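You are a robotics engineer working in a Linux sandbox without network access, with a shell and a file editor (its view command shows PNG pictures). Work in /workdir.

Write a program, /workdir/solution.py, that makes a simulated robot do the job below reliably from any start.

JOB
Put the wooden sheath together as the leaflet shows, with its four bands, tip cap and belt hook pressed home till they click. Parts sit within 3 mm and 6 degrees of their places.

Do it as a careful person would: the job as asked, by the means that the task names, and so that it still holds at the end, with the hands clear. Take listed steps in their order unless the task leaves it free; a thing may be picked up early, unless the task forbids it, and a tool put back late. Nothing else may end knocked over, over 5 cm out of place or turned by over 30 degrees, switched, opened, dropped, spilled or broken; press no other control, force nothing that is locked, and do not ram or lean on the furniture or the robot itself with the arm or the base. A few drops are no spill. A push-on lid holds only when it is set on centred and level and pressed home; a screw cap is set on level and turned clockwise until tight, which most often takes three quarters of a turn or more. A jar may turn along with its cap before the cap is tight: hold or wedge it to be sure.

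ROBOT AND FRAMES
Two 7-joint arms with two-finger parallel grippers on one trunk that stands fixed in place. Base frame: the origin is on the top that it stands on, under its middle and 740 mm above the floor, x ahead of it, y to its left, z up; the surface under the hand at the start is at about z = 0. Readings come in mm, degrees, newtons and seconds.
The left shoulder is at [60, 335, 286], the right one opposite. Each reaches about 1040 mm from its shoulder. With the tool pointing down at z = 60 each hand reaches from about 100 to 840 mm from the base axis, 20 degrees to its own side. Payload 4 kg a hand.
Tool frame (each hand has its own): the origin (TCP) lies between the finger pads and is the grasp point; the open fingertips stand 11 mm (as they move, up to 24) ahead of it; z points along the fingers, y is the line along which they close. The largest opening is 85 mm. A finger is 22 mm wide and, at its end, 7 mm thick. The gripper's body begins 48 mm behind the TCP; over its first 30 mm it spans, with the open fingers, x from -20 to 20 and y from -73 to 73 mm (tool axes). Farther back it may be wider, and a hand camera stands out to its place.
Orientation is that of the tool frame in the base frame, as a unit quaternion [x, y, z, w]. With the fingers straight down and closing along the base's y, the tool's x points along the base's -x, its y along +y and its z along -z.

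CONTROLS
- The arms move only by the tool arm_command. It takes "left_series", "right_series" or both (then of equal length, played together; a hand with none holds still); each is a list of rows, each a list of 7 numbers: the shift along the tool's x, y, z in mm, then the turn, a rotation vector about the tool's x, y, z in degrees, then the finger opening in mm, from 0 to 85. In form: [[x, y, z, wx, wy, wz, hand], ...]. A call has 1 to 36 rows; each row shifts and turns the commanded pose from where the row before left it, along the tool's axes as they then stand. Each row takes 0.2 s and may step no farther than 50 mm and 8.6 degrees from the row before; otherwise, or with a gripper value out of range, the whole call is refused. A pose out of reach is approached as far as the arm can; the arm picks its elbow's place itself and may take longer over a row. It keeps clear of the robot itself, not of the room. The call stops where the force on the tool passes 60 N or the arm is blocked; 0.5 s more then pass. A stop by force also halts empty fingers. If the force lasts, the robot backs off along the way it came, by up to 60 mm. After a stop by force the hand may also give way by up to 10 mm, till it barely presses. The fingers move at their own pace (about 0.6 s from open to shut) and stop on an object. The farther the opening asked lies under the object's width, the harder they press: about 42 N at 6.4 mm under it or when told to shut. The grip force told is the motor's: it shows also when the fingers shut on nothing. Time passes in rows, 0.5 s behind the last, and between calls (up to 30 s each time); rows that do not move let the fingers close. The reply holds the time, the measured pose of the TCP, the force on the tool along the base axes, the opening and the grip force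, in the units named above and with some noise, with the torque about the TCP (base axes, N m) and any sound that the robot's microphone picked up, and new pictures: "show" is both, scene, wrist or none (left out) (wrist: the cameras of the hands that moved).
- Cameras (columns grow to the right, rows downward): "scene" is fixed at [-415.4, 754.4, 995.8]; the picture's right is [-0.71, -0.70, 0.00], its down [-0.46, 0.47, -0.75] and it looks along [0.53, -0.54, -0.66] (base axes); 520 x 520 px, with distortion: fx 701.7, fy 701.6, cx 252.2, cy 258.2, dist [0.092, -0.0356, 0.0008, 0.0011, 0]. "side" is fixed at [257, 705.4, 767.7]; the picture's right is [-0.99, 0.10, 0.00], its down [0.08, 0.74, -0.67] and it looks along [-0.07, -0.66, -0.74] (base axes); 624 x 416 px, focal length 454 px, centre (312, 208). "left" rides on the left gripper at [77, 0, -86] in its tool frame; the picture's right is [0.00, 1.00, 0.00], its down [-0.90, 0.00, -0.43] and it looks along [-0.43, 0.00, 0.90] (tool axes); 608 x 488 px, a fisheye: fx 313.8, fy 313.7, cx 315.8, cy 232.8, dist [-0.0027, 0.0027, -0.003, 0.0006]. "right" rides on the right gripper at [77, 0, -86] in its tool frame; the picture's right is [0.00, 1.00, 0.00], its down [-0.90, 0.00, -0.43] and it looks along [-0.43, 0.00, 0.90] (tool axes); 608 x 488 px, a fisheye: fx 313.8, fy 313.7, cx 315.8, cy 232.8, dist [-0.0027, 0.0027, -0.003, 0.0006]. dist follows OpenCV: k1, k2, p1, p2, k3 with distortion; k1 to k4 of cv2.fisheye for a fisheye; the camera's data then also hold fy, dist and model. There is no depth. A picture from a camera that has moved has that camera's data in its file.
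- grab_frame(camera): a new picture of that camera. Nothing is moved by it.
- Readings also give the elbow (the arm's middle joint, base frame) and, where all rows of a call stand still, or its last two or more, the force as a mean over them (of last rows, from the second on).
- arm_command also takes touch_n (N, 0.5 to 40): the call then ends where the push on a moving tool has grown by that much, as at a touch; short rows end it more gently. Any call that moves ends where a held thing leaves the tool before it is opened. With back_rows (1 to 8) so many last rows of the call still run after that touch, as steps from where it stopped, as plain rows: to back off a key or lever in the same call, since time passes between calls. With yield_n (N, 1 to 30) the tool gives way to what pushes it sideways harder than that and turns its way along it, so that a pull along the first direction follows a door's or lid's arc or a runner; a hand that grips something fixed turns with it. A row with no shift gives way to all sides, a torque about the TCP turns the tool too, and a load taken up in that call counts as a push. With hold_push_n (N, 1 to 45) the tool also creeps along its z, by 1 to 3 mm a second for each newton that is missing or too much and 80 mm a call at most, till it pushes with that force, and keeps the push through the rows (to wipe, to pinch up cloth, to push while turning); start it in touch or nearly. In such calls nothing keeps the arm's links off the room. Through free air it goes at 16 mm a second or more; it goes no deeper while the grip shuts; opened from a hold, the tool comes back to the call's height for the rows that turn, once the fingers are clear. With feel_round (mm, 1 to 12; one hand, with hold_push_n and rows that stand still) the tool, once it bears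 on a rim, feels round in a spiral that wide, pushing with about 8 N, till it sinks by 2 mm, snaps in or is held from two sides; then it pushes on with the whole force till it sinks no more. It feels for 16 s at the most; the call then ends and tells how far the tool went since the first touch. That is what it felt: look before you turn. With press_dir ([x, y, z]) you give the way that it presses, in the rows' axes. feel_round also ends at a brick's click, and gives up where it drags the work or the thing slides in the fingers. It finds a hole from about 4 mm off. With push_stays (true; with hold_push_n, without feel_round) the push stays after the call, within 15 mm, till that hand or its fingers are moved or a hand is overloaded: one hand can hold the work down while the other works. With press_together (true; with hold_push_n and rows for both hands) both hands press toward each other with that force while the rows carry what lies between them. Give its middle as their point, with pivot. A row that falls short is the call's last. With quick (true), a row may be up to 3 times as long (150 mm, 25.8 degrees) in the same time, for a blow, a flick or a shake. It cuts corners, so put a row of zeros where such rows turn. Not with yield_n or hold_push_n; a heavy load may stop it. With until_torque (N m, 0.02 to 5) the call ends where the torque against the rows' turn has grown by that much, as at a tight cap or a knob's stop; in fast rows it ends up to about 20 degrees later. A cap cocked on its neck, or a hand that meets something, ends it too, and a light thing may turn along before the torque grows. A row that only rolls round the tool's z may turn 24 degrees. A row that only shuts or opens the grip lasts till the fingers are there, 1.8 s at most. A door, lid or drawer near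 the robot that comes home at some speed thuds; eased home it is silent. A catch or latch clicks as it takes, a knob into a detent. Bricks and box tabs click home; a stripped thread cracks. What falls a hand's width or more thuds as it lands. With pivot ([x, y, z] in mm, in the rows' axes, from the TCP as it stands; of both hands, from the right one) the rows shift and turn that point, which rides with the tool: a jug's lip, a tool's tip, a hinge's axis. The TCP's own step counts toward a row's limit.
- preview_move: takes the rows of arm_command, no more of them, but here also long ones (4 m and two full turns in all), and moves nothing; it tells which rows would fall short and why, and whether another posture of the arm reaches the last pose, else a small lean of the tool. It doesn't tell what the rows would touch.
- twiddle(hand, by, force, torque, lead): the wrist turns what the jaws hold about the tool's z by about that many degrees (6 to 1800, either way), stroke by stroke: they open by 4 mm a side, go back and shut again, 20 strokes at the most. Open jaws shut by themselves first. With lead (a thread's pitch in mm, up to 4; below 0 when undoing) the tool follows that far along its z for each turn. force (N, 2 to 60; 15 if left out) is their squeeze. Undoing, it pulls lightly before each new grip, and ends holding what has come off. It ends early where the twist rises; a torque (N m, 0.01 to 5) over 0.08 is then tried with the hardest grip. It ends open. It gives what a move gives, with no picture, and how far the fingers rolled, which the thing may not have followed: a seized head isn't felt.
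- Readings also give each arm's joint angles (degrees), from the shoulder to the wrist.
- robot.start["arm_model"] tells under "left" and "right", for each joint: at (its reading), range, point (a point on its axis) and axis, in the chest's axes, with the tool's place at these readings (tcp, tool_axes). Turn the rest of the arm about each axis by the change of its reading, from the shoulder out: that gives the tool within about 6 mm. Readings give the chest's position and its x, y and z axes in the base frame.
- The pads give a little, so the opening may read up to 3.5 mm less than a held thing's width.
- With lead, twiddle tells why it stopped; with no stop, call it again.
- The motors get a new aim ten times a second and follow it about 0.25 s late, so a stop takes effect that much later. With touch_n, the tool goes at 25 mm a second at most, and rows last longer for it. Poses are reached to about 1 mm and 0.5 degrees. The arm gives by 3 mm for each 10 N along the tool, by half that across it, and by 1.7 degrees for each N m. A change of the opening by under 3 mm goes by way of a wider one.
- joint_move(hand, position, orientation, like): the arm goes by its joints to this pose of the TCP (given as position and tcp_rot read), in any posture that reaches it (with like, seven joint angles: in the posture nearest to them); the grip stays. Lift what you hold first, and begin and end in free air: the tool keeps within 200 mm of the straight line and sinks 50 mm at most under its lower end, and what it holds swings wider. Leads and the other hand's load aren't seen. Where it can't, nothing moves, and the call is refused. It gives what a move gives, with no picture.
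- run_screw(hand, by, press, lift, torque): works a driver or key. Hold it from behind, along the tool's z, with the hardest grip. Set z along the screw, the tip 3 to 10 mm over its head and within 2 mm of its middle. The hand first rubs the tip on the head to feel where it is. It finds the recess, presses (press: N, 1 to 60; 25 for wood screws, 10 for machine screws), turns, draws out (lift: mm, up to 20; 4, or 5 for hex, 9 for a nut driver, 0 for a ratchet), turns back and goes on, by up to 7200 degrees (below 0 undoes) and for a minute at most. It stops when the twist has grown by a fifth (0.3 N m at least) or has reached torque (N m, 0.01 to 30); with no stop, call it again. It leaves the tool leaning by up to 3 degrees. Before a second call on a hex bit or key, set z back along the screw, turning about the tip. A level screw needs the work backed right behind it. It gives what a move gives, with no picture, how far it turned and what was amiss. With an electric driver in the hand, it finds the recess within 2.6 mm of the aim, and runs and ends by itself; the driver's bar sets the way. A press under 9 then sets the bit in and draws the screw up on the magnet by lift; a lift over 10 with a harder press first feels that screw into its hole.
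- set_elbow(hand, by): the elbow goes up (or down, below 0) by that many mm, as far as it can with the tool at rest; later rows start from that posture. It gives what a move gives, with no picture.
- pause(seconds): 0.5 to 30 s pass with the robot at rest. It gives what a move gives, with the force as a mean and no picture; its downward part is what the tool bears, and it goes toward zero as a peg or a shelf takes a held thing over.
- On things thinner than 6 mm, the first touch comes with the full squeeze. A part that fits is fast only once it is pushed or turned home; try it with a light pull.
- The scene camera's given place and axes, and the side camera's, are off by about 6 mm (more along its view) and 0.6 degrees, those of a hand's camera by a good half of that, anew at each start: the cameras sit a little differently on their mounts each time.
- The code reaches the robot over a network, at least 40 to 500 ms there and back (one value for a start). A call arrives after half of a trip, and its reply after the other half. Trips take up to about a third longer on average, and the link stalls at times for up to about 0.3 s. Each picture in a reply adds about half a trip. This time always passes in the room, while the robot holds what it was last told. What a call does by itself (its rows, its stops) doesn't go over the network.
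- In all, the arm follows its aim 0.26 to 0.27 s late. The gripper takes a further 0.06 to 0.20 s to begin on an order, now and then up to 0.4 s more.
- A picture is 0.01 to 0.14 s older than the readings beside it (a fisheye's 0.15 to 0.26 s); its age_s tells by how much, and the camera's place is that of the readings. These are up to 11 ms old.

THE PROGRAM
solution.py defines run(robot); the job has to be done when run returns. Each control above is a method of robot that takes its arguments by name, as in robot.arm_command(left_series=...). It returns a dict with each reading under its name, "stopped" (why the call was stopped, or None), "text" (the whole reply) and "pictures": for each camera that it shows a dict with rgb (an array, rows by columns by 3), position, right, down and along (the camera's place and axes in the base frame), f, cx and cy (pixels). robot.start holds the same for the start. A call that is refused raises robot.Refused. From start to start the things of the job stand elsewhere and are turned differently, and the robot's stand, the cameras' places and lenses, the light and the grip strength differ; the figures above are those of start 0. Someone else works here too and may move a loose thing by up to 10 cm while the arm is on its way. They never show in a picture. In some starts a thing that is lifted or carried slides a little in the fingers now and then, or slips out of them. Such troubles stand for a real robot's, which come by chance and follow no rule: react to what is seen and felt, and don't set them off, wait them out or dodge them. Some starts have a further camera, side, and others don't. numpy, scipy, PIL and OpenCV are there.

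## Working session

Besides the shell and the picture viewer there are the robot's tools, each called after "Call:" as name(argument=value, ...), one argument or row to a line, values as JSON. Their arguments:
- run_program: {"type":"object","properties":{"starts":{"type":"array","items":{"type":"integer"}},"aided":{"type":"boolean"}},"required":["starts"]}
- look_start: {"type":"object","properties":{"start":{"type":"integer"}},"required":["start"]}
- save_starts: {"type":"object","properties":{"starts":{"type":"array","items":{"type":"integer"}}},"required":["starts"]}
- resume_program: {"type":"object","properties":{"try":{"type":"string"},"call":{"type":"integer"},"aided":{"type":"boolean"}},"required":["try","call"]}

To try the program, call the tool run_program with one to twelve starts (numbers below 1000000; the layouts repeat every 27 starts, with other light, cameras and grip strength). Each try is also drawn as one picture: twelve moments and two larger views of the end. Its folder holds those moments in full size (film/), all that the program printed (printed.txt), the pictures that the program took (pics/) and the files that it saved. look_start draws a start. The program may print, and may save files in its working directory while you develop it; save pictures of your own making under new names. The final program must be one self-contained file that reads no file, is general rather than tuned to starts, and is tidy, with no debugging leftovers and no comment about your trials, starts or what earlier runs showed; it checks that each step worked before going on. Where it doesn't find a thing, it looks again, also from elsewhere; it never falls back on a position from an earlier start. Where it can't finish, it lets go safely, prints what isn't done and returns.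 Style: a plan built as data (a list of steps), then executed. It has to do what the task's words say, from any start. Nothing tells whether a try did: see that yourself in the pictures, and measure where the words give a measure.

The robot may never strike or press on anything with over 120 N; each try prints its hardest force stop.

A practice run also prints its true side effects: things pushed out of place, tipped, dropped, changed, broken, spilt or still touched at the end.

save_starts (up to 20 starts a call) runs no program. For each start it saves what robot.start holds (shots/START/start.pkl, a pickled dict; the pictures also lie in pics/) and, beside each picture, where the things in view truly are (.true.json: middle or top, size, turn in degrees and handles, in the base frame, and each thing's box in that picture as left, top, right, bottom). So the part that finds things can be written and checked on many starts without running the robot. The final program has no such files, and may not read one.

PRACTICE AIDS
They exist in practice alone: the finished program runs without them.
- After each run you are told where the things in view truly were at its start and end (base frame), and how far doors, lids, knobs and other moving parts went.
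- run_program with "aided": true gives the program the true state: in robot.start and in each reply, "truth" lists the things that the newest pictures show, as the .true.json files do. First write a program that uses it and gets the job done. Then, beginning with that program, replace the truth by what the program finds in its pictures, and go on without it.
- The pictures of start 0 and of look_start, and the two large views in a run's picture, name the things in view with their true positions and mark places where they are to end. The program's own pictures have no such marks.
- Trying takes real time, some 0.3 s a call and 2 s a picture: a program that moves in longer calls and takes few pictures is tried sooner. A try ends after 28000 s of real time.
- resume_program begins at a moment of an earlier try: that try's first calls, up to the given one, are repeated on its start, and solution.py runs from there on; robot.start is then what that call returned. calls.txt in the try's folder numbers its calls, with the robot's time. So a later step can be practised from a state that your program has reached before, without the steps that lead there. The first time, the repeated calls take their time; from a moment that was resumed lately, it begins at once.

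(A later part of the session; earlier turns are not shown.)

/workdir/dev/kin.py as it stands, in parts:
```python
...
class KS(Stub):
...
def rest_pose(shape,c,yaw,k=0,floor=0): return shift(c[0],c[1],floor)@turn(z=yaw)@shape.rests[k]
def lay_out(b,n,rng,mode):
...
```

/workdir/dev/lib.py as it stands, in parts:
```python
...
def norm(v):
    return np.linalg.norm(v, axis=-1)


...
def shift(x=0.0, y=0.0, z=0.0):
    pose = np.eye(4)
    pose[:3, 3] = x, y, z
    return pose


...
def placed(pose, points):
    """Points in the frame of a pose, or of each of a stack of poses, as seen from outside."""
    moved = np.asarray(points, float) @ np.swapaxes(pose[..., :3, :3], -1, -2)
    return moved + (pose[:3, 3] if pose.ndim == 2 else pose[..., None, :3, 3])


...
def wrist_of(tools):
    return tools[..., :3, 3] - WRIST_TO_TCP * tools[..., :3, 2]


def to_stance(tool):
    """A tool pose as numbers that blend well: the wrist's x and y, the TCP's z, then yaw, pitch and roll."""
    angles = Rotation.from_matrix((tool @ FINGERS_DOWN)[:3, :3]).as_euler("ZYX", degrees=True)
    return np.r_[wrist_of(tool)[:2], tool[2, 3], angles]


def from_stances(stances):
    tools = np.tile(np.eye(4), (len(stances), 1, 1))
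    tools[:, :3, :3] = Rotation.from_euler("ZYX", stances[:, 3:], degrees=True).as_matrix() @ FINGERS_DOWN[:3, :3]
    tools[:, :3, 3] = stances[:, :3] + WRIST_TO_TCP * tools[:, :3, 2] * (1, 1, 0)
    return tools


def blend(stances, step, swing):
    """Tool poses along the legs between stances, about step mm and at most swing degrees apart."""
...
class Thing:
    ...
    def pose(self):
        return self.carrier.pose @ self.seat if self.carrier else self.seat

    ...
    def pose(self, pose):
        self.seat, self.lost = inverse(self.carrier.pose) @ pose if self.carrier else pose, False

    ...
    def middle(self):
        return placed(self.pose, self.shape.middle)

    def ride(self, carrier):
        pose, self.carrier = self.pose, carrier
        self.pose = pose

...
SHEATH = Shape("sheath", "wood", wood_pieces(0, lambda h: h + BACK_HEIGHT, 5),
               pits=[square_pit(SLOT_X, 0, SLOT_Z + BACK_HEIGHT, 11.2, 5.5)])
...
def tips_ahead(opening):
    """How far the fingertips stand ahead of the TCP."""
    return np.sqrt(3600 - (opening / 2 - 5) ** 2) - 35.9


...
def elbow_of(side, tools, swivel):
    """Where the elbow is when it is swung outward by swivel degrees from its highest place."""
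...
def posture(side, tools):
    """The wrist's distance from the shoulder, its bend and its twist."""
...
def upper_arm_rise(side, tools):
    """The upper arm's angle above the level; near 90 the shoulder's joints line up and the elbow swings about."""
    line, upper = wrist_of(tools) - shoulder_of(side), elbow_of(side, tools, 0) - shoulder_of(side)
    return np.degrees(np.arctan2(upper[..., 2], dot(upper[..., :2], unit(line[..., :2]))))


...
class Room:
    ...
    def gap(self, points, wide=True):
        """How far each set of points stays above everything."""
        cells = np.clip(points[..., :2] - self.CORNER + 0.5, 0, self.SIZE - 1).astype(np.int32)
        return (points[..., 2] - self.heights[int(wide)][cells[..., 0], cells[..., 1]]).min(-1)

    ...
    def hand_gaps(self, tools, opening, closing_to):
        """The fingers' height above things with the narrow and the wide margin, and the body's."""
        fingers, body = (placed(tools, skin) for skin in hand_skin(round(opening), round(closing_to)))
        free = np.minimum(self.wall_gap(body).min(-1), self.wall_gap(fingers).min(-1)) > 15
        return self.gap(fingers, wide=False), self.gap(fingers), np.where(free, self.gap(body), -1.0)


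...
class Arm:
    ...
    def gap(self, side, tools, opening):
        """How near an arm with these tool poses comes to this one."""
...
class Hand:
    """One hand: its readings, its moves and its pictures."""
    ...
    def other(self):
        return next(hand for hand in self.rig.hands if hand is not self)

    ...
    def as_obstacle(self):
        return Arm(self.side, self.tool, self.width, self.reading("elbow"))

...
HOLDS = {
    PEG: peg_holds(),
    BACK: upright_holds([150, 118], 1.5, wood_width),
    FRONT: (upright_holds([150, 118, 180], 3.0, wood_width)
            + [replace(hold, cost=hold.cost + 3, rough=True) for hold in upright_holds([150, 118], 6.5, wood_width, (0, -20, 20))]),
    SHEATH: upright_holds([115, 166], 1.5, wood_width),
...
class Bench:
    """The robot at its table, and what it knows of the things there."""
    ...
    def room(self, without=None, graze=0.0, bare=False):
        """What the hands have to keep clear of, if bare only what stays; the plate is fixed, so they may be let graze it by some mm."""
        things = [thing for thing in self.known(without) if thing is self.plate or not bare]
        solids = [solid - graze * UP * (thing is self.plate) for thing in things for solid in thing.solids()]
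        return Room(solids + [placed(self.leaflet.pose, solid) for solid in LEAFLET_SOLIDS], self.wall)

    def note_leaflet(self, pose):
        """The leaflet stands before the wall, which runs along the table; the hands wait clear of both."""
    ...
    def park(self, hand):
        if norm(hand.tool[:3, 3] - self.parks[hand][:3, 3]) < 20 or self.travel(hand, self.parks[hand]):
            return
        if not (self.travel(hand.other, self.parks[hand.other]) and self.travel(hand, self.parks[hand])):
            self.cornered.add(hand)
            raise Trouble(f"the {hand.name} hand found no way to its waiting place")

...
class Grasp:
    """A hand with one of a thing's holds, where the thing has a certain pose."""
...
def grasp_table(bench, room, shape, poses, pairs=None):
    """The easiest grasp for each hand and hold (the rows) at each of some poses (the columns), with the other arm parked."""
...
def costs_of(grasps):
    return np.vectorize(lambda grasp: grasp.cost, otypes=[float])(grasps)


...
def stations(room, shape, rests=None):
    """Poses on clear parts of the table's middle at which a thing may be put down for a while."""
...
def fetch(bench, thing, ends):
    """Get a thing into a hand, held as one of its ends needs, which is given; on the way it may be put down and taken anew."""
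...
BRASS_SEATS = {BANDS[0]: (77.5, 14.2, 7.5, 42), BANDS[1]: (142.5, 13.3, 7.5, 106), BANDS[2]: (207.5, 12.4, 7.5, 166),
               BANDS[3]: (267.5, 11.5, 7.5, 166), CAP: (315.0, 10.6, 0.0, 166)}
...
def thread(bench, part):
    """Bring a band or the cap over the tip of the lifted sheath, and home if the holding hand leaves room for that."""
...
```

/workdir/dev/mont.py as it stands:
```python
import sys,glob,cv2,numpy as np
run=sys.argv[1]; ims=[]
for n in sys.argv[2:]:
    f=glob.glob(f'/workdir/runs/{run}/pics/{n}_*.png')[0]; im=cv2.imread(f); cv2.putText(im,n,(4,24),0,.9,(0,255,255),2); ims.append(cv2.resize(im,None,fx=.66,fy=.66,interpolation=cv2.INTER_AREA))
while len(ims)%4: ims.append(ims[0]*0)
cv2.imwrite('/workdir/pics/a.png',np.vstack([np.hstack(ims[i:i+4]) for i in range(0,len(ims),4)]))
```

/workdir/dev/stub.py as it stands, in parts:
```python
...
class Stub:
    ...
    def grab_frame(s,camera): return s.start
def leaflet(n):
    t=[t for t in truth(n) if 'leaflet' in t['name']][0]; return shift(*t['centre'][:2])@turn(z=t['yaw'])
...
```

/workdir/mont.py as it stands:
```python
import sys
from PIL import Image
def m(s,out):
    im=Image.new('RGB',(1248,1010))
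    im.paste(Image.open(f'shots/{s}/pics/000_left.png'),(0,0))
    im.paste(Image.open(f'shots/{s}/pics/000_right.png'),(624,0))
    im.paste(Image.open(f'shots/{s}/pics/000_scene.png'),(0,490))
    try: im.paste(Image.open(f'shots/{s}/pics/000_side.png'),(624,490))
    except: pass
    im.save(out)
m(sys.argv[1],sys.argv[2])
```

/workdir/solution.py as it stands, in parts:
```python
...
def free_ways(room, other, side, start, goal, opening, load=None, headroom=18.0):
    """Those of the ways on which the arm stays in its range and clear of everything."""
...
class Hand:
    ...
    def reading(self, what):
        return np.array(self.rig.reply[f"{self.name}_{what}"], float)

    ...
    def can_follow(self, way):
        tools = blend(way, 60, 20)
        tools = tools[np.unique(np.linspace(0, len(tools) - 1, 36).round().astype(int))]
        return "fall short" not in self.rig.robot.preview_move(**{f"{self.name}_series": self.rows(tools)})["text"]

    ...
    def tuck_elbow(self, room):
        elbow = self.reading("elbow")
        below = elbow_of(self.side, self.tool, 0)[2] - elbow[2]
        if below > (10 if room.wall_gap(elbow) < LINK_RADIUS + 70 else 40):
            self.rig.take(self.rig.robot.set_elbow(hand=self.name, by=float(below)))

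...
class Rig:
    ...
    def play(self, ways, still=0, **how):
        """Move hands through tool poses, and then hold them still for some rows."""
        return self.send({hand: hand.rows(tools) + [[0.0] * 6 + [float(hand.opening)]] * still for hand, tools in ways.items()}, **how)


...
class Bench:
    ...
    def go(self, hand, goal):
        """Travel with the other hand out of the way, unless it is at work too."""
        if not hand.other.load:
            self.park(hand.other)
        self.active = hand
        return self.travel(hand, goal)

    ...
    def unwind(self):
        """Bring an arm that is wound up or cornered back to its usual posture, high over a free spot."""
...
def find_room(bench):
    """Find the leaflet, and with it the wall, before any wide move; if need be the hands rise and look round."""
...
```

View /workdir/pics/a.png

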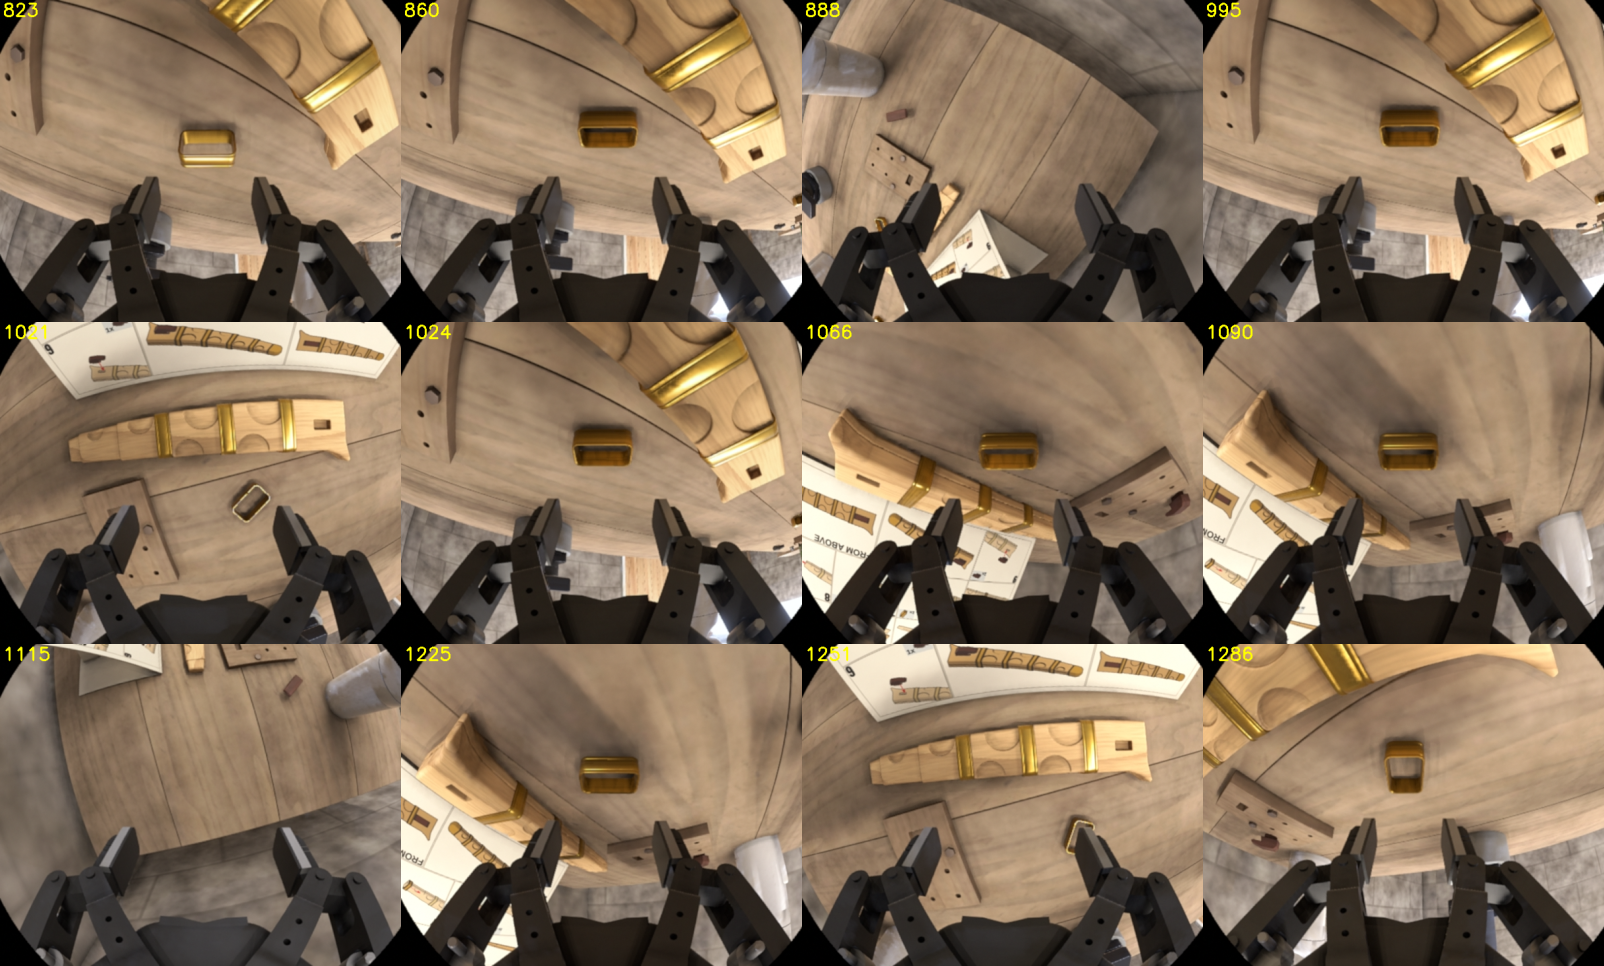

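```bash
cd /workdir/dev; cat > /tmp/rep.py <<'E'
import sys; sys.path.insert(0,'/workdir/dev')
from kin import *
import json,inspect as I
print(I.getsource(_th) if '_th' in globals() else I.getsource(sys.modules['kin']._th))
robot=KS(7); b=Bench(robot); b.note_leaflet(leaflet(7)); lay_out(b,7,np.random.default_rng(0),0)
print('wall',b.wall, 'parks',[to_stance(b.parks[h]).round() for h in b.hands])
b.body.shape=SHEATH; b.things=[t for t in b.things if t is not b.front and t not in b.pegs]
b.body.pose=rest_pose(SHEATH,(324,57),79)
for k in range(3):
    t=b.brass[k]; x,z,_,_=BRASS_SEATS[t.shape]; t.pose=b.body.pose@shift(x,0,z); t.ride(b.body); t.home=True
h=b.hands[0]; b.park(h.other); b.stand_chosen=True
of=L.Hand.follow
def follow(s,way,room):
    if s.load:
        print('WAY',np.round(way).tolist())
        tools=blend(way,28,8); oth=s.other.as_obstacle()
        for i,t in enumerate(tools):
            if i%2==0 or i==len(tools)-1: print(i,to_stance(t).round(),'wrist',wrist_of(t).round(),'elbow',elbow_of(1,t,10).round(),np.round(posture(1,t)),'rise',upper_arm_rise(1,t).round(),'gaps',np.round(room.hand_gaps(t,43,43)),'other',oth.gap(1,t,43).round())
        raise StopIteration
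    return of(s,way,room)
L.Hand.follow=follow
for st in ([378,124,71-45,-146,-32,0],[124,-150,71-45,60,-32,0]):
    T=from_stances(np.array([st],float))[0]; c=placed(T,(0,0,tips_ahead(43)))
    t=b.brass[3]; t.ride(None); h.load=None; robot.minw['left']=0
    k=[i for i,r in enumerate(t.shape.rests) if abs(r[2,0])>.9][0]
    t.pose=rest_pose(t.shape,c,st[3],k); print('band at',t.middle.round())
    try: L.thread(b,t)
    except StopIteration: pass
    except Trouble as e: print(e)
E
OMP_NUM_THREADS=1 timeout 120 python /tmp/rep.py
```

```text
def thread(bench, part):
    """Bring a band or the cap over the tip of the lifted sheath, and home if the holding hand leaves room for that."""
    body = bench.body
    locate(bench, part)
    holder = find_holder(bench)
    if not all(earlier.home for earlier in bench.brass[:bench.brass.index(part)]):
        return
    worker, hold = holder.other, HOLDS[part.shape][0]
    _, z, lead, held_at = BRASS_SEATS[part.shape]
    ends = [Grasp(hand, each, part.pose, cost=0.0 if (hand, each) == (worker, hold) else np.inf)
            for hand, each in itertools.product(bench.hands, HOLDS[part.shape])]
    fetch(bench, part, ends)
    before_tip = shift(TIP_X + lead + 12, 0, TIP_Z)
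    bench.hover(worker, shift(z=LIFTS[1]) @ body.pose @ before_tip @ hold.pose)
    room = bench.room(body)
    low = shift(z=LIFTS[0]) @ body.pose @ before_tip
    clear = room.gap(placed(low, part.shape.skin)) > 3 and min(room.hand_gaps(low @ hold.pose, hold.width, hold.width)) > 3
    take(bench, body, grasp_at(bench, holder, body, holder_hold(max(held_at, BALANCED_X))))
    lift(holder, LIFTS[0] if clear else LIFTS[1])
    if worker.move(body.pose @ before_tip @ inverse(part.seat), 10, still=1, touch_n=5):
        raise Trouble(f"the {part.shape.name} met something before the tip")
    views = [holder.picture(), worker.picture()]
    look_in_hand(bench, holder, views)
    look_in_hand(bench, worker, views[1:])
    entry = TIP_Z if lead else CAP_ENTRY_Z
    worker.settle(body.pose @ shift(TIP_X + lead + 4, 0, entry) @ inverse(part.seat), step=5)
    slide_along(bench, worker, TIP_X + lead - 8, entry)
    if lead:
        slide_along(bench, worker, TIP_X + lead - 16, z + 0.3)
    if held_at < BALANCED_X:
        bench.squared = False
        slide_along(bench, worker, WAITING_X, z + 0.3)
    else:
        push_home(bench, worker)
    lay_down(bench)

wall (array([1., 0., 0.]), np.float64(621.1105464119354)) parks [array([490., 420., 346., 180.,   0.,   0.]), array([ 490., -420.,  346.,  180.,    0.,    0.])]
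band at [232.  26.   7.]
WAY [[376.0, 123.0, 71.0, -146.0, -32.0, -0.0], [376.0, 123.0, 71.0, -146.0, -32.0, -0.0], [123.0, -150.0, 71.0, -300.0, -32.0, -0.0], [123.0, -150.0, 71.0, -300.0, -32.0, -0.0]]
0 [ 376.  123.   71. -146.  -32.   -0.] wrist [376. 123. 333.] elbow [301. 236. 616.] [384.  46.  74.] rise 53.0 gaps [46. 46. 64.] other 90.0
2 [ 351.   95.   71. -161.  -32.   -0.] wrist [351.  95. 333.] elbow [290. 214. 617.] [380.  48.  64.] rise 53.0 gaps [46. 46. 64.] other 90.0
4 [ 325.   68.   71. -177.  -32.   -0.] wrist [325.  68. 333.] elbow [276. 192. 618.] [379.  50.  54.] rise 53.0 gaps [46. 46. 75.] other 90.0
6 [300.  41.  71. 168. -32.  -0.] wrist [300.  41. 333.] elbow [262. 170. 617.] [383.  52.  43.] rise 53.0 gaps [46. 46. 90.] other 90.0
8 [275.  14.  71. 152. -32.  -0.] wrist [275.  14. 333.] elbow [247. 150. 615.] [390.  54.  32.] rise 52.0 gaps [46. 46. 90.] other 90.0
10 [250. -14.  71. 137. -32.   0.] wrist [250. -14. 333.] elbow [230. 130. 612.] [400.  57.  21.] rise 52.0 gaps [46. 46. 90.] other 90.0
12 [224. -41.  71. 122. -32.  -0.] wrist [224. -41. 333.] elbow [214. 111. 608.] [413.  59.   9.] rise 51.0 gaps [46. 46. 90.] other 90.0
14 [199. -68.  71. 106. -32.  -0.] wrist [199. -68. 333.] elbow [197.  93. 602.] [429.  61.  -3.] rise 50.0 gaps [46. 46. 90.] other 90.0
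16 [174. -95.  71.  91. -32.  -0.] wrist [174. -95. 333.] elbow [179.  76. 596.] [448.  63. -16.] rise 48.0 gaps [46. 46. 90.] other 90.0
18 [ 149. -123.   71.   75.  -32.   -0.] wrist [ 149. -123.  333.] elbow [162.  60. 588.] [469.  65. -30.] rise 47.0 gaps [46. 46. 90.] other 90.0
20 [ 123. -150.   71.   60.  -32.   -0.] wrist [ 123. -150.  333.] elbow [145.  45. 579.] [491.  65. -45.] rise 45.0 gaps [46. 46. 90.] other 72.0
21 [ 123. -150.   71.   60.  -32.   -0.] wrist [ 123. -150.  333.] elbow [145.  45. 579.] [491.  65. -45.] rise 45.0 gaps [46. 46. 90.] other 72.0
band at [212.   2.   7.]
WAY [[349.0, 240.0, 67.0, 60.0, 58.0, 0.0], [349.0, 240.0, 160.0, 60.0, 58.0, 0.0], [299.0, 155.0, 160.0, 240.0, -32.0, 0.0], [299.0, 155.0, 70.0, 240.0, -32.0, 0.0]]
0 [349. 240.  90.  60.  58.   0.] wrist [349. 240. 254.] elbow [373. 290. 564.] [ 306.   58. -103.] rise 42.0 gaps [70. 70. 71.] other 90.0
2 [349. 240. 137.  60.  58.   0.] wrist [349. 240. 301.] elbow [330. 304. 608.] [305.  60. -98.] rise 51.0 gaps [116. 116. 117.] other 90.0
4 [348. 238. 160.  65.  55.  -0.] wrist [348. 238. 336.] elbow [293. 313. 636.] [308.  58. -89.] rise 57.0 gaps [130. 130. 143.] other 90.0
6 [345. 233. 160.  76.  50.   0.] wrist [345. 233. 359.] elbow [269. 318. 651.] [311.  51. -76.] rise 61.0 gaps [109. 108. 145.] other 90.0
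8 [342. 228. 160.  86.  45.  -0.] wrist [342. 228. 380.] elbow [246. 322. 663.] [316.  43. -64.] rise 65.0 gaps [108. 108. 140.] other 90.0
10 [339. 223. 160.  97.  39.   0.] wrist [339. 223. 399.] elbow [226. 327. 673.] [321.  34. -53.] rise 68.0 gaps [101.  88. 104.] other 90.0
12 [336. 218. 160. 108.  34.   0.] wrist [336. 218. 416.] elbow [209. 331. 680.] [327.  26. -42.] rise 71.0 gaps [60. 51. 78.] other 90.0
14 [333. 213. 160. 118.  29.   0.] wrist [333. 213. 431.] elbow [194. 334. 685.] [333.  20. -32.] rise 73.0 gaps [45. 32. 66.] other 90.0
16 [330. 208. 160. 129.  24.   0.] wrist [330. 208. 444.] elbow [182. 337. 689.] [338.  19. -23.] rise 75.0 gaps [52. 38. 79.] other 90.0
18 [327. 203. 160. 139.  18.   0.] wrist [327. 203. 454.] elbow [173. 339. 691.] [342.  22. -13.] rise 77.0 gaps [ 77.  63. 119.] other 90.0
20 [324. 198. 160. 150.  13.   0.] wrist [324. 198. 462.] elbow [167. 340. 693.] [346.  28.  -2.] rise 78.0 gaps [112. 107. 131.] other 90.0
22 [321. 193. 160. 161.   8.   0.] wrist [321. 193. 467.] elbow [163. 340. 694.] [348.  35.   9.] rise 78.0 gaps [114. 112. 164.] other 90.0
24 [319. 188. 160. 171.   2.   0.] wrist [319. 188. 469.] elbow [161. 339. 695.] [349.  41.  21.] rise 79.0 gaps [115. 113. 183.] other 90.0
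26 [ 316.  183.  160. -178.   -3.    0.] wrist [316. 183. 469.] elbow [161. 337. 695.] [349.  45.  33.] rise 79.0 gaps [122. 122. 181.] other 90.0
28 [ 313.  177.  160. -168.   -8.    0.] wrist [313. 177. 466.] elbow [163. 334. 694.] [348.  49.  47.] rise 78.0 gaps [121. 121. 178.] other 90.0
30 [ 310.  172.  160. -157.  -13.    0.] wrist [310. 172. 461.] elbow [167. 329. 693.] [346.  50.  60.] rise 78.0 gaps [120. 114. 180.] other 90.0
32 [ 307.  167.  160. -146.  -19.    0.] wrist [307. 167. 453.] elbow [174. 323. 691.] [342.  49.  74.] rise 76.0 gaps [132. 120. 177.] other 90.0
34 [ 304.  162.  160. -136.  -24.    0.] wrist [304. 162. 443.] elbow [182. 315. 689.] [337.  47.  88.] rise 75.0 gaps [136. 136. 180.] other 90.0
36 [ 301.  157.  160. -125.  -29.    0.] wrist [301. 157. 430.] elbow [192. 305. 685.] [332.  44. 100.] rise 73.0 gaps [136. 136. 164.] other 90.0
38 [ 299.  155.  138. -120.  -32.    0.] wrist [299. 155. 400.] elbow [217. 285. 674.] [321.  39. 105.] rise 69.0 gaps [113. 113. 139.] other 90.0
40 [ 299.  155.   93. -120.  -32.    0.] wrist [299. 155. 355.] elbow [257. 255. 650.] [307.  34. 102.] rise 61.0 gaps [68. 68. 94.] other 90.0
41 [ 299.  155.   70. -120.  -32.    0.] wrist [299. 155. 333.] elbow [277. 240. 634.] [303.  33. 101.] rise 57.0 gaps [46. 46. 72.] other 90.0
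```

```bash
cd /workdir/dev; sed -i 's/^print(I.getsource.*//' /tmp/rep.py; python - <<'E'
s=open('/tmp/rep.py').read()
s=s[:s.index('of=L.Hand.follow')]+'''
of=L.Hand.follow
def follow(s,way,room):
    if s.load:
        tools=blend(way,28,8); oth=s.other.as_obstacle(); sp,be,tw=posture(1,tools)
        print('  WAY',np.round(way)[:,:5].astype(int).tolist(),len(tools),'rows; min bend',be.min().round(),'at',be.argmin(),'max rise',upper_arm_rise(1,tools).max().round(),'at',upper_arm_rise(1,tools).argmax(),'twist',tw[[0,-1]].round(),'span',sp.min().round(),'other',oth.gap(1,tools,43).min().round())
    return of(s,way,room)
L.Hand.follow=follow
t=b.brass[3]; hold=HOLDS[t.shape][0]
for st in ([378,124,71-45,-146,-32,0],[124,-150,71-45,60,-32,0],[90,-68,71-45,33,-32,0]):
  for look in t.shape.looks:
    T=from_stances(np.array([st],float))[0]; c=placed(T,(0,0,tips_ahead(43)))
    t.ride(None); h.load=None; robot.minw['left']=0
    k=[i for i,r in enumerate(t.shape.rests) if abs(r[2,0])>.9][0]
    t.pose=rest_pose(t.shape,c,st[3],k)@look; print('band at',t.middle.round(),t.pose[2,0].round())
    ends=[Grasp(hand,each,t.pose,cost=0.0 if (hand,each)==(h,hold) else np.inf) for hand,each in itertools.product(b.hands,HOLDS[t.shape])]
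    try: L.fetch(b,t,ends)
    except Trouble as e: print(e)
'''
open('/tmp/rep2.py','w').write(s)
E
OMP_NUM_THREADS=1 timeout 200 python /tmp/rep2.py; cd ..; grep -l "stopped on its way" runs/0[34]*/printed.txt | while read f; do echo $f $(grep -c "stopped on its way" $f); done; grep -l "hand was stopped" runs/0[34]*/printed.txt
```

```text
wall (array([1., 0., 0.]), np.float64(621.1105464119354)) parks [array([490., 420., 346., 180.,   0.,   0.]), array([ 490., -420.,  346.,  180.,    0.,    0.])]
band at [232.  26.   7.] -1.0
  WAY [[376, 123, 71, -146, -32], [376, 123, 71, -146, -32], [123, -150, 71, -300, -32], [123, -150, 71, -300, -32]] 22 rows; min bend 46.0 at 0 max rise 53.0 at 3 twist [ 74. -45.] span 379.0 other 72.0
  WAY [[348, 238, 67, 60, 58], [348, 238, 160, 60, 58], [299, 155, 160, 240, -32], [299, 155, 70, 240, -32]] 42 rows; min bend 19.0 at 16 max rise 79.0 at 25 twist [-102.  101.] span 303.0 other 90.0
band at [232.  26.   7.] -1.0
  WAY [[89, -71, 71, 34, -32], [89, -71, 71, 34, -32], [123, -150, 71, 60, -32], [123, -150, 71, 60, -32]] 6 rows; min bend 50.0 at 0 max rise 51.0 at 0 twist [-67. -45.] span 410.0 other 72.0
  WAY [[348, 238, 67, 60, 58], [348, 238, 160, 60, 58], [299, 155, 160, 240, -32], [299, 155, 70, 240, -32]] 42 rows; min bend 19.0 at 16 max rise 79.0 at 25 twist [-102.  101.] span 303.0 other 90.0
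band at [232.  26.   7.] 1.0
  WAY [[89, -71, 71, 34, -32], [89, -71, 71, 34, -32], [123, -150, 71, 60, -32], [123, -150, 71, 60, -32]] 6 rows; min bend 50.0 at 0 max rise 51.0 at 0 twist [-67. -45.] span 410.0 other 72.0
  WAY [[348, 238, 67, 60, 58], [348, 238, 75, 60, 58], [299, -155, 75, 120, -32], [299, -155, 70, 120, -32]] 21 rows; min bend 21.0 at 8 max rise 58.0 at 9 twist [-104.    5.] span 307.0 other 90.0
band at [232.  26.   7.] 1.0
  WAY [[376, 123, 71, -146, -32], [376, 123, 71, -146, -32], [123, -150, 71, -300, -32], [123, -150, 71, -300, -32]] 22 rows; min bend 46.0 at 0 max rise 53.0 at 3 twist [ 74. -45.] span 379.0 other 72.0
  WAY [[348, 238, 67, 60, 58], [348, 238, 75, 60, 58], [299, -155, 75, 120, -32], [299, -155, 70, 120, -32]] 21 rows; min bend 21.0 at 8 max rise 58.0 at 9 twist [-104.    5.] span 307.0 other 90.0
band at [212.   2.   7.] -1.0
  WAY [[349, 240, 67, 60, 58], [349, 240, 160, 60, 58], [299, 155, 160, 240, -32], [299, 155, 70, 240, -32]] 42 rows; min bend 19.0 at 16 max rise 79.0 at 25 twist [-103.  101.] span 303.0 other 90.0
band at [212.   2.   7.] -1.0
  WAY [[298, 152, 71, -120, -32], [298, 152, 160, -120, -32], [123, -150, 160, -300, -32], [123, -150, 71, -300, -32]] 31 rows; min bend 34.0 at 0 max rise 72.0 at 3 twist [103. -45.] span 308.0 other 72.0
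  WAY [[348, 238, 67, 60, 58], [348, 238, 160, 60, 58], [299, 155, 160, 240, -32], [299, 155, 70, 240, -32]] 42 rows; min bend 19.0 at 16 max rise 79.0 at 25 twist [-102.  101.] span 303.0 other 90.0
band at [212.   2.   7.] 1.0
  WAY [[298, 152, 71, -120, -32], [298, 152, 160, -120, -32], [123, -150, 160, -300, -32], [123, -150, 71, -300, -32]] 31 rows; min bend 34.0 at 0 max rise 72.0 at 3 twist [103. -45.] span 308.0 other 72.0
  WAY [[348, 238, 67, 60, 58], [348, 238, 75, 60, 58], [299, -155, 75, 120, -32], [299, -155, 70, 120, -32]] 21 rows; min bend 21.0 at 8 max rise 58.0 at 9 twist [-104.    5.] span 307.0 other 90.0
band at [212.   2.   7.] 1.0
  WAY [[349, 240, 67, 60, 58], [349, 240, 75, 60, 58], [299, -155, 75, 120, -32], [299, -155, 70, 120, -32]] 21 rows; min bend 22.0 at 8 max rise 58.0 at 9 twist [-104.    5.] span 308.0 other 90.0
band at [237.  28.   7.] -1.0
  WAY [[92, -67, 71, 33, -32], [92, -67, 71, 33, -32], [123, -150, 71, 60, -32], [123, -150, 71, 60, -32]] 6 rows; min bend 50.0 at 0 max rise 51.0 at 0 twist [-69. -45.] span 406.0 other 72.0
  WAY [[348, 238, 67, 60, 58], [348, 238, 160, 60, 58], [299, 155, 160, 240, -32], [299, 155, 70, 240, -32]] 42 rows; min bend 19.0 at 16 max rise 79.0 at 25 twist [-102.  101.] span 303.0 other 90.0
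band at [237.  28.   7.] -1.0
  WAY [[382, 122, 71, -147, -32], [382, 122, 71, -147, -32], [123, -150, 71, -300, -32], [123, -150, 71, -300, -32]] 22 rows; min bend 47.0 at 0 max rise 53.0 at 4 twist [ 73. -45.] span 383.0 other 72.0
  WAY [[348, 238, 67, 60, 58], [348, 238, 160, 60, 58], [299, 155, 160, 240, -32], [299, 155, 70, 240, -32]] 42 rows; min bend 19.0 at 16 max rise 79.0 at 25 twist [-102.  101.] span 303.0 other 90.0
band at [237.  28.   7.] 1.0
  WAY [[382, 122, 71, -147, -32], [382, 122, 71, -147, -32], [123, -150, 71, -300, -32], [123, -150, 71, -300, -32]] 22 rows; min bend 47.0 at 0 max rise 53.0 at 4 twist [ 73. -45.] span 383.0 other 72.0
  WAY [[348, 238, 67, 60, 58], [348, 238, 75, 60, 58], [299, -155, 75, 120, -32], [299, -155, 70, 120, -32]] 21 rows; min bend 21.0 at 8 max rise 58.0 at 9 twist [-104.    5.] span 307.0 other 90.0
band at [237.  28.   7.] 1.0
  WAY [[92, -67, 71, 33, -32], [92, -67, 71, 33, -32], [123, -150, 71, 60, -32], [123, -150, 71, 60, -32]] 6 rows; min bend 50.0 at 0 max rise 51.0 at 0 twist [-69. -45.] span 406.0 other 72.0
  WAY [[348, 238, 67, 60, 58], [348, 238, 75, 60, 58], [299, -155, 75, 120, -32], [299, -155, 70, 120, -32]] 21 rows; min bend 21.0 at 8 max rise 58.0 at 9 twist [-104.    5.] span 307.0 other 90.0
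runs/031_start8/printed.txt 1
runs/033_start2/printed.txt 2
runs/033_start20/printed.txt 1
runs/033_start7/printed.txt 1
runs/035_start14/printed.txt 2
runs/035_start18/printed.txt 1
runs/035_start2/printed.txt 1
runs/035_start20/printed.txt 1
runs/036_start13/printed.txt 1
runs/036_start14/printed.txt 1
runs/036_start17/printed.txt 1
runs/036_start2/printed.txt 1
runs/036_start7/printed.txt 1
runs/038_start144/printed.txt 2
runs/038_start150/printed.txt 1
runs/038_start151/printed.txt 1
runs/038_start158/printed.txt 2
runs/038_start161/printed.txt 5
runs/039_start167/printed.txt 4
runs/039_start171/printed.txt 2
runs/039_start173/printed.txt 2
runs/040_start177/printed.txt 1
runs/040_start179/printed.txt 2
runs/040_start183/printed.txt 1
runs/040_start184/printed.txt 2
runs/041_start188/printed.txt 3
runs/041_start194/printed.txt 2
runs/045_start223/printed.txt 6
runs/033_start0/printed.txt
runs/045_start230/printed.txt
```

```bash
cd /workdir; cp dev/final_045.py solution.py; cat >> solution.py <<'E'


def run(robot):
    np.set_printoptions(suppress=True, precision=0, linewidth=200)
    bench = Bench(robot)
    find_room(bench)
    hand = bench.hands[0]
    hand.opening = 43.0
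    tool_of = lambda *s: from_stances(np.array([[*s, 0]], float))[0]
    for start, goal in [((378, 124, 71, -146, -32), (348, 238, 67, 60, 58)), ((124, -150, 71, 60, -32), (348, 238, 67, 60, 58))]:
        try:
            print("go", start, bench.go(hand, tool_of(*start)))
            room = bench.room(hand)
            for way in itertools.islice(free_ways(room, hand.other.as_obstacle(), 1, hand.tool, tool_of(*goal), 43, headroom=45), 0, 18, 3):
                if hand.can_follow(way):
                    break
                print("refused", np.round(way).tolist())
            print("way", np.round(way).tolist())
            tools = blend(way, 28, 8)
            for i in range(0, len(tools), 14):
                stopped = bench.rig.play({hand: tools[i:i + 14]}, still=int(i + 14 >= len(tools)))
                print(i, len(tools), bench.rig.reply["time"], stopped, to_stance(hand.tool), hand.reading("joint angles"), hand.reading("elbow"))
                if stopped:
                    print(bench.rig.reply["text"][:900])
                    robot.grab_frame(camera="scene"); robot.grab_frame(camera="side")
                    break
                hand.tuck_elbow(room)
        except Exception as e:
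            print("trouble", e, bench.rig.reply["text"][:600])
E
```

```text
(no output)
```

Call:
run_program(
  starts=[223],
  aided=true,
)

```text
start 223: the program ran to its end; ended at 43 s after 18 calls; force stops 0; side effects: none; picture: runs/046_start223/film.png
truly, at the start (base frame, mm): sheath back middle [174.0, -82.0, 6.0], turned -106.0 degrees; carved sheath front middle [269.0, -122.0, 9.0], turned -90.0 degrees; sheath peg middle [251.0, 78.0, 8.0], turned 148.0 degrees; sheath peg middle [334.0, 150.0, 8.0], turned -83.0 degrees; sheath peg middle [99.0, 24.0, 8.0], turned 18.0 degrees; brass band middle [194.0, -383.0, 16.0], turned 92.0 degrees; brass band middle [170.0, -334.0, 15.0], turned -94.0 degrees; brass band middle [126.0, -459.0, 14.0], turned -60.0 degrees; brass band middle [240.0, -338.0, 13.0], turned -138.0 degrees; brass tip cap middle [299.0, -494.0, 12.0], turned 47.0 degrees; belt hook middle [185.0, 295.0, 14.0], turned 37.0 degrees; sheath leaflet middle [482.0, -14.0, 133.0], turned -99.0 degrees
truly, at the end (base frame, mm): sheath back middle [174.0, -82.0, 6.0], turned -106.0 degrees; carved sheath front middle [269.0, -122.0, 9.0], turned -90.0 degrees; sheath peg middle [251.0, 78.0, 8.0], turned 148.0 degrees; sheath peg middle [334.0, 150.0, 8.0], turned -83.0 degrees; sheath peg middle [99.0, 24.0, 8.0], turned 18.0 degrees; brass band middle [194.0, -383.0, 16.0], turned 92.0 degrees; brass band middle [170.0, -334.0, 15.0], turned -94.0 degrees; brass band middle [126.0, -459.0, 14.0], turned -60.0 degrees; brass band middle [240.0, -338.0, 13.0], turned -138.0 degrees; brass tip cap middle [299.0, -494.0, 12.0], turned 47.0 degrees; belt hook middle [185.0, 295.0, 14.0], turned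 37.0 degrees; sheath leaflet middle [482.0, -14.0, 133.0], turned -99.0 degrees
go (378, 124, 71, -146, -32) True
way [[377.0, 125.0, 72.0, -146.0, -32.0, 0.0], [377.0, 125.0, 230.0, -146.0, -32.0, 0.0], [348.0, 238.0, 230.0, -300.0, 58.0, 0.0], [348.0, 238.0, 67.0, -300.0, 58.0, 0.0]]
0 43 21.6 None [369. 155. 230. 174.  -9.   0.] [ 68.  14.  48. 110. -14.  69.  -8.] [108. 230. 690.]
14 43 25.2 None [356. 205. 230. 105.  32.  -0.] [ 45.  12.  27. 120. -50.  42.  92.] [125. 273. 698.]
28 43 29.3 None [347. 239.  94.  60.  58.   0.] [ -0.  51. -24. 134. -73.  40. 175.] [383. 339. 552.]
42 43 30.5 None [348. 239.  68.  60.  58.  -0.] [ -8.  60. -34. 133. -70.  28. 176.] [417. 386. 502.]
go (124, -150, 71, 60, -32) True
way [[123.0, -152.0, 70.0, 60.0, -32.0, -0.0], [123.0, -152.0, 75.0, 60.0, -32.0, -0.0], [348.0, 238.0, 75.0, 60.0, 58.0, 0.0], [348.0, 238.0, 67.0, 60.0, 58.0, 0.0]]
0 14 40.5 None [349. 239.  68.  61.  58.   1.] [-17.  68. -49. 132. -47.  15. 153.] [428. 452. 447.]
```

```bash
cd /workdir; cp solution.py dev/exp_046.py; cp dev/final_045.py solution.py; cat runs/046*/printed.txt
```

```text
go (378, 124, 71, -146, -32) True
way [[377.0, 125.0, 72.0, -146.0, -32.0, 0.0], [377.0, 125.0, 230.0, -146.0, -32.0, 0.0], [348.0, 238.0, 230.0, -300.0, 58.0, 0.0], [348.0, 238.0, 67.0, -300.0, 58.0, 0.0]]
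0 43 21.6 None [369. 155. 230. 174.  -9.   0.] [ 68.  14.  48. 110. -14.  69.  -8.] [108. 230. 690.]
14 43 25.2 None [356. 205. 230. 105.  32.  -0.] [ 45.  12.  27. 120. -50.  42.  92.] [125. 273. 698.]
28 43 29.3 None [347. 239.  94.  60.  58.   0.] [ -0.  51. -24. 134. -73.  40. 175.] [383. 339. 552.]
42 43 30.5 None [348. 239.  68.  60.  58.  -0.] [ -8.  60. -34. 133. -70.  28. 176.] [417. 386. 502.]
go (124, -150, 71, 60, -32) True
way [[123.0, -152.0, 70.0, 60.0, -32.0, -0.0], [123.0, -152.0, 75.0, 60.0, -32.0, -0.0], [348.0, 238.0, 75.0, 60.0, 58.0, 0.0], [348.0, 238.0, 67.0, 60.0, 58.0, 0.0]]
0 14 40.5 None [349. 239.  68.  61.  58.   1.] [-17.  68. -49. 132. -47.  15. 153.] [428. 452. 447.]
```

```bash
cd /workdir/dev; python - <<'E'
s=open('/tmp/rep2.py').read()
s=s[:s.index('of=L.Hand.follow')]+'''
t=b.brass[3]; hold=HOLDS[t.shape][0]
k=[i for i,r in enumerate(t.shape.rests) if abs(r[2,0])>.9][0]
for st in ([378,124,71-45,-146,-32,0],[124,-150,71-45,60,-32,0]):
  for look in t.shape.looks:
    T=from_stances(np.array([st],float))[0]; c=placed(T,(0,0,tips_ahead(43)))
    t.pose=rest_pose(t.shape,c,st[3],k)@look
    room=b.room(t); poses=stations(room,t.shape)
    ends=[Grasp(hand,each,t.pose,cost=0.0 if (hand,each)==(h,hold) else np.inf) for hand,each in itertools.product(b.hands,HOLDS[t.shape])]
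    takes=[r[0] for r in grasp_table(b,room,t.shape,[t.pose])]
    table=grasp_table(b,room,t.shape,poses); costs=costs_of(table); values=costs_of(ends)
    for _ in range(4):
        by=costs+(costs+values[:,None]).min(0)+3; values=np.minimum(values,by.min(1))
    for r,g in enumerate(takes):
        if g.hand is h and any(norm((t.pose@tw@g.hold.pose-T)[:3,:3].ravel())<.2 for tw in t.shape.twins):
            print(st[:2],r,g.cost.round(1),[(to_stance(table[r][j].tool).round().astype(int).tolist()[:5],float(by[r,j].round(1))) for j in np.argsort(by[r])[:9]])
print(np.unique(placed(poses,t.shape.middle[None])[:,0,:2].round(-1),axis=0))
'''
open('/tmp/rep3.py','w').write(s)
E
OMP_NUM_THREADS=1 timeout 200 python /tmp/rep3.py; cd ..; python dev/mont.py 045_start223 758 781 1309 1330
```

```text
wall (array([1., 0., 0.]), np.float64(621.1105464119354)) parks [array([490., 420., 346., 180.,   0.,   0.]), array([ 490., -420.,  346.,  180.,    0.,    0.])]
[378, 124] 49 inf [([491, 0, 3, 0, -60], inf), ([453, 140, 3, 30, -60], inf), ([350, 243, 3, 60, -60], inf), ([210, 281, 3, 90, -60], inf), ([70, 243, 3, 120, -60], inf), ([-33, 140, 3, 150, -60], inf), ([-71, 0, 3, -180, -60], inf), ([-33, -140, 3, -150, -60], inf), ([70, -243, 3, -120, -60], inf)]
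[378, 124] 63 0.9 [([123, -150, 26, 60, -32], 9.6), ([210, -173, 26, 90, -32], 14.1), ([360, 87, 26, -150, -32], 14.3), ([297, 150, 26, -120, -32], 14.4), ([383, 0, 26, -180, -32], 14.4), ([297, -150, 26, 120, -32], 14.5), ([360, -87, 26, 150, -32], 14.5), ([97, -180, 26, 0, -32], 14.5), ([120, -93, 26, -30, -32], 15.2)]
[378, 124] 16 inf [([491, 0, 23, 0, 60], inf), ([453, 140, 23, 30, 60], inf), ([350, 243, 23, 60, 60], inf), ([210, 281, 23, 90, 60], inf), ([70, 243, 23, 120, 60], inf), ([-33, 140, 23, 150, 60], inf), ([-71, 0, 23, 180, 60], inf), ([-33, -140, 23, -150, 60], inf), ([70, -243, 23, -120, 60], inf)]
[378, 124] 64 0.9 [([297, 150, 26, -120, -32], 9.7), ([210, -173, 26, 90, -32], 14.2), ([123, -150, 26, 60, -32], 14.3), ([383, 0, 26, 180, -32], 14.4), ([360, -87, 26, 150, -32], 14.4), ([360, 87, 26, -150, -32], 14.5), ([297, -150, 26, 120, -32], 14.7), ([97, -180, 26, 0, -32], 14.7), ([120, -93, 26, -30, -32], 15.3)]
[378, 124] 8 inf [([-71, 0, 23, -180, 60], inf), ([-33, -140, 23, -150, 60], inf), ([70, -243, 23, -120, 60], inf), ([210, -281, 23, -90, 60], inf), ([350, -243, 23, -60, 60], inf), ([453, -140, 23, -30, 60], inf), ([491, 0, 23, 0, 60], inf), ([453, 140, 23, 30, 60], inf), ([350, 243, 23, 60, 60], inf)]
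[378, 124] 19 0.9 [([297, 150, 26, -120, -32], 9.6), ([210, -173, 26, 90, -32], 14.1), ([123, -150, 26, 60, -32], 14.1), ([383, 0, 26, -180, -32], 14.2), ([360, -87, 26, 150, -32], 14.3), ([360, 87, 26, -150, -32], 14.3), ([297, -150, 26, 120, -32], 14.5), ([97, -180, 26, 0, -32], 14.5), ([120, -93, 26, -30, -32], 15.2)]
[378, 124] 20 0.9 [([123, -150, 26, 60, -32], 9.4), ([210, -173, 26, 90, -32], 13.9), ([360, 87, 26, -150, -32], 14.1), ([297, 150, 26, -120, -32], 14.2), ([383, 0, 26, 180, -32], 14.3), ([297, -150, 26, 120, -32], 14.3), ([360, -87, 26, 150, -32], 14.3), ([97, -180, 26, 0, -32], 14.3), ([120, -93, 26, -30, -32], 15.1)]
[378, 124] 41 inf [([-71, 0, 3, -180, -60], inf), ([-33, -140, 3, -150, -60], inf), ([70, -243, 3, -120, -60], inf), ([210, -281, 3, -90, -60], inf), ([350, -243, 3, -60, -60], inf), ([453, -140, 3, -30, -60], inf), ([491, 0, 3, 0, -60], inf), ([453, 140, 3, 30, -60], inf), ([350, 243, 3, 60, -60], inf)]
[124, -150] 49 inf [([491, 0, 3, 0, -60], inf), ([453, 140, 3, 30, -60], inf), ([350, 243, 3, 60, -60], inf), ([210, 281, 3, 90, -60], inf), ([70, 243, 3, 120, -60], inf), ([-33, 140, 3, 150, -60], inf), ([-71, 0, 3, -180, -60], inf), ([-33, -140, 3, -150, -60], inf), ([70, -243, 3, -120, -60], inf)]
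[124, -150] 63 0.8 [([123, -150, 26, 60, -32], 9.6), ([210, -173, 26, 90, -32], 14.1), ([360, 87, 26, -150, -32], 14.3), ([297, 150, 26, -120, -32], 14.4), ([383, 0, 26, -180, -32], 14.4), ([297, -150, 26, 120, -32], 14.5), ([360, -87, 26, 150, -32], 14.5), ([97, -180, 26, 0, -32], 14.5), ([120, -93, 26, -30, -32], 15.2)]
[124, -150] 16 inf [([491, 0, 23, 0, 60], inf), ([453, 140, 23, 30, 60], inf), ([350, 243, 23, 60, 60], inf), ([210, 281, 23, 90, 60], inf), ([70, 243, 23, 120, 60], inf), ([-33, 140, 23, 150, 60], inf), ([-71, 0, 23, 180, 60], inf), ([-33, -140, 23, -150, 60], inf), ([70, -243, 23, -120, 60], inf)]
[124, -150] 64 0.8 [([297, 150, 26, -120, -32], 9.7), ([210, -173, 26, 90, -32], 14.2), ([123, -150, 26, 60, -32], 14.3), ([383, 0, 26, 180, -32], 14.4), ([360, -87, 26, 150, -32], 14.4), ([360, 87, 26, -150, -32], 14.5), ([297, -150, 26, 120, -32], 14.7), ([97, -180, 26, 0, -32], 14.7), ([120, -93, 26, -30, -32], 15.3)]
[124, -150] 8 inf [([-71, 0, 23, -180, 60], inf), ([-33, -140, 23, -150, 60], inf), ([70, -243, 23, -120, 60], inf), ([210, -281, 23, -90, 60], inf), ([350, -243, 23, -60, 60], inf), ([453, -140, 23, -30, 60], inf), ([491, 0, 23, 0, 60], inf), ([453, 140, 23, 30, 60], inf), ([350, 243, 23, 60, 60], inf)]
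[124, -150] 19 0.8 [([297, 150, 26, -120, -32], 9.6), ([210, -173, 26, 90, -32], 14.1), ([123, -150, 26, 60, -32], 14.1), ([383, 0, 26, -180, -32], 14.2), ([360, -87, 26, 150, -32], 14.3), ([360, 87, 26, -150, -32], 14.3), ([297, -150, 26, 120, -32], 14.5), ([97, -180, 26, 0, -32], 14.5), ([120, -93, 26, -30, -32], 15.2)]
[124, -150] 20 0.8 [([123, -150, 26, 60, -32], 9.4), ([210, -173, 26, 90, -32], 13.9), ([360, 87, 26, -150, -32], 14.1), ([297, 150, 26, -120, -32], 14.2), ([383, 0, 26, 180, -32], 14.3), ([297, -150, 26, 120, -32], 14.3), ([360, -87, 26, 150, -32], 14.3), ([97, -180, 26, 0, -32], 14.3), ([120, -93, 26, -30, -32], 15.1)]
[124, -150] 41 inf [([-71, 0, 3, -180, -60], inf), ([-33, -140, 3, -150, -60], inf), ([70, -243, 3, -120, -60], inf), ([210, -281, 3, -90, -60], inf), ([350, -243, 3, -60, -60], inf), ([453, -140, 3, -30, -60], inf), ([491, 0, 3, 0, -60], inf), ([453, 140, 3, 30, -60], inf), ([350, 243, 3, 60, -60], inf)]
[[ 210.    0.]
 [ 270. -180.]
 [ 270.  120.]
 [ 330.  240.]]
```

View /workdir/pics/a.png

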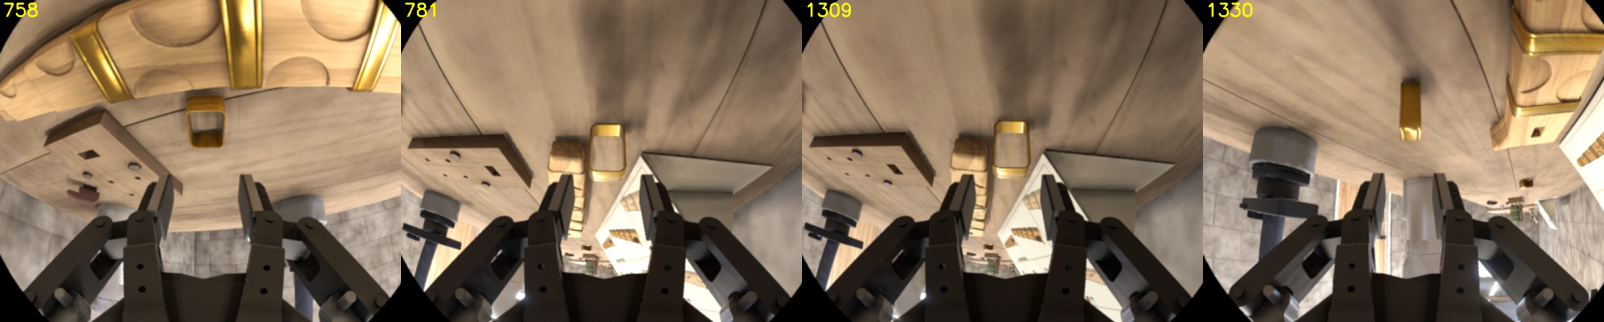

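```bash
cd /workdir; cp dev/final_045.py solution.py; cat >> solution.py <<'E'


def run(robot):
    np.set_printoptions(suppress=True, precision=0, linewidth=200)
    bench = Bench(robot)
    find_room(bench)
    hand = bench.hands[0]
    hand.opening = 43.0
    tool_of = lambda *s: from_stances(np.array([[*s, 0]], float))[0]
    A, B = (378, 124, 71, -146, -32), (124, -150, 71, 60, -32)
    for start, goal in [(A, (270, 92, 67, 90, 58)), (B, (270, 92, 67, 90, 58)), (A, (390, 512, 67, 90, 58)), (B, (390, 512, 67, 90, 58)),
                        (A, (134, 56, 67, 120, 58)), (B, (134, 56, 67, 120, 58)), (B, (254, 476, 67, 120, 58))]:
        try:
            bench.unwind()
            print("go", start, goal, bench.go(hand, tool_of(*start)))
            room = bench.room(hand)
            for way in itertools.islice(free_ways(room, hand.other.as_obstacle(), 1, hand.tool, tool_of(*goal), 43, headroom=36), 0, 18, 3):
                if hand.can_follow(way):
                    break
                print("refused", np.round(way).tolist())
            else:
                print("no way")
                continue
            print("way", np.round(way).tolist())
            tools = blend(way, 28, 8)
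            for i in range(0, len(tools), 14):
                t = bench.rig.reply["time"]
                stopped = bench.rig.play({hand: tools[i:i + 14]}, still=int(i + 14 >= len(tools)))
                print(i, len(tools), round(bench.rig.reply["time"] - t, 1), stopped, to_stance(hand.tool), hand.reading("joint angles"), hand.reading("elbow"))
                if stopped:
                    print(bench.rig.reply["text"][:900])
                    robot.grab_frame(camera="scene"); robot.grab_frame(camera="side")
                    break
                hand.tuck_elbow(room)
        except Exception as e:
            print("trouble", e, bench.rig.reply["text"][:600])
E
```

```text
(no output)
```

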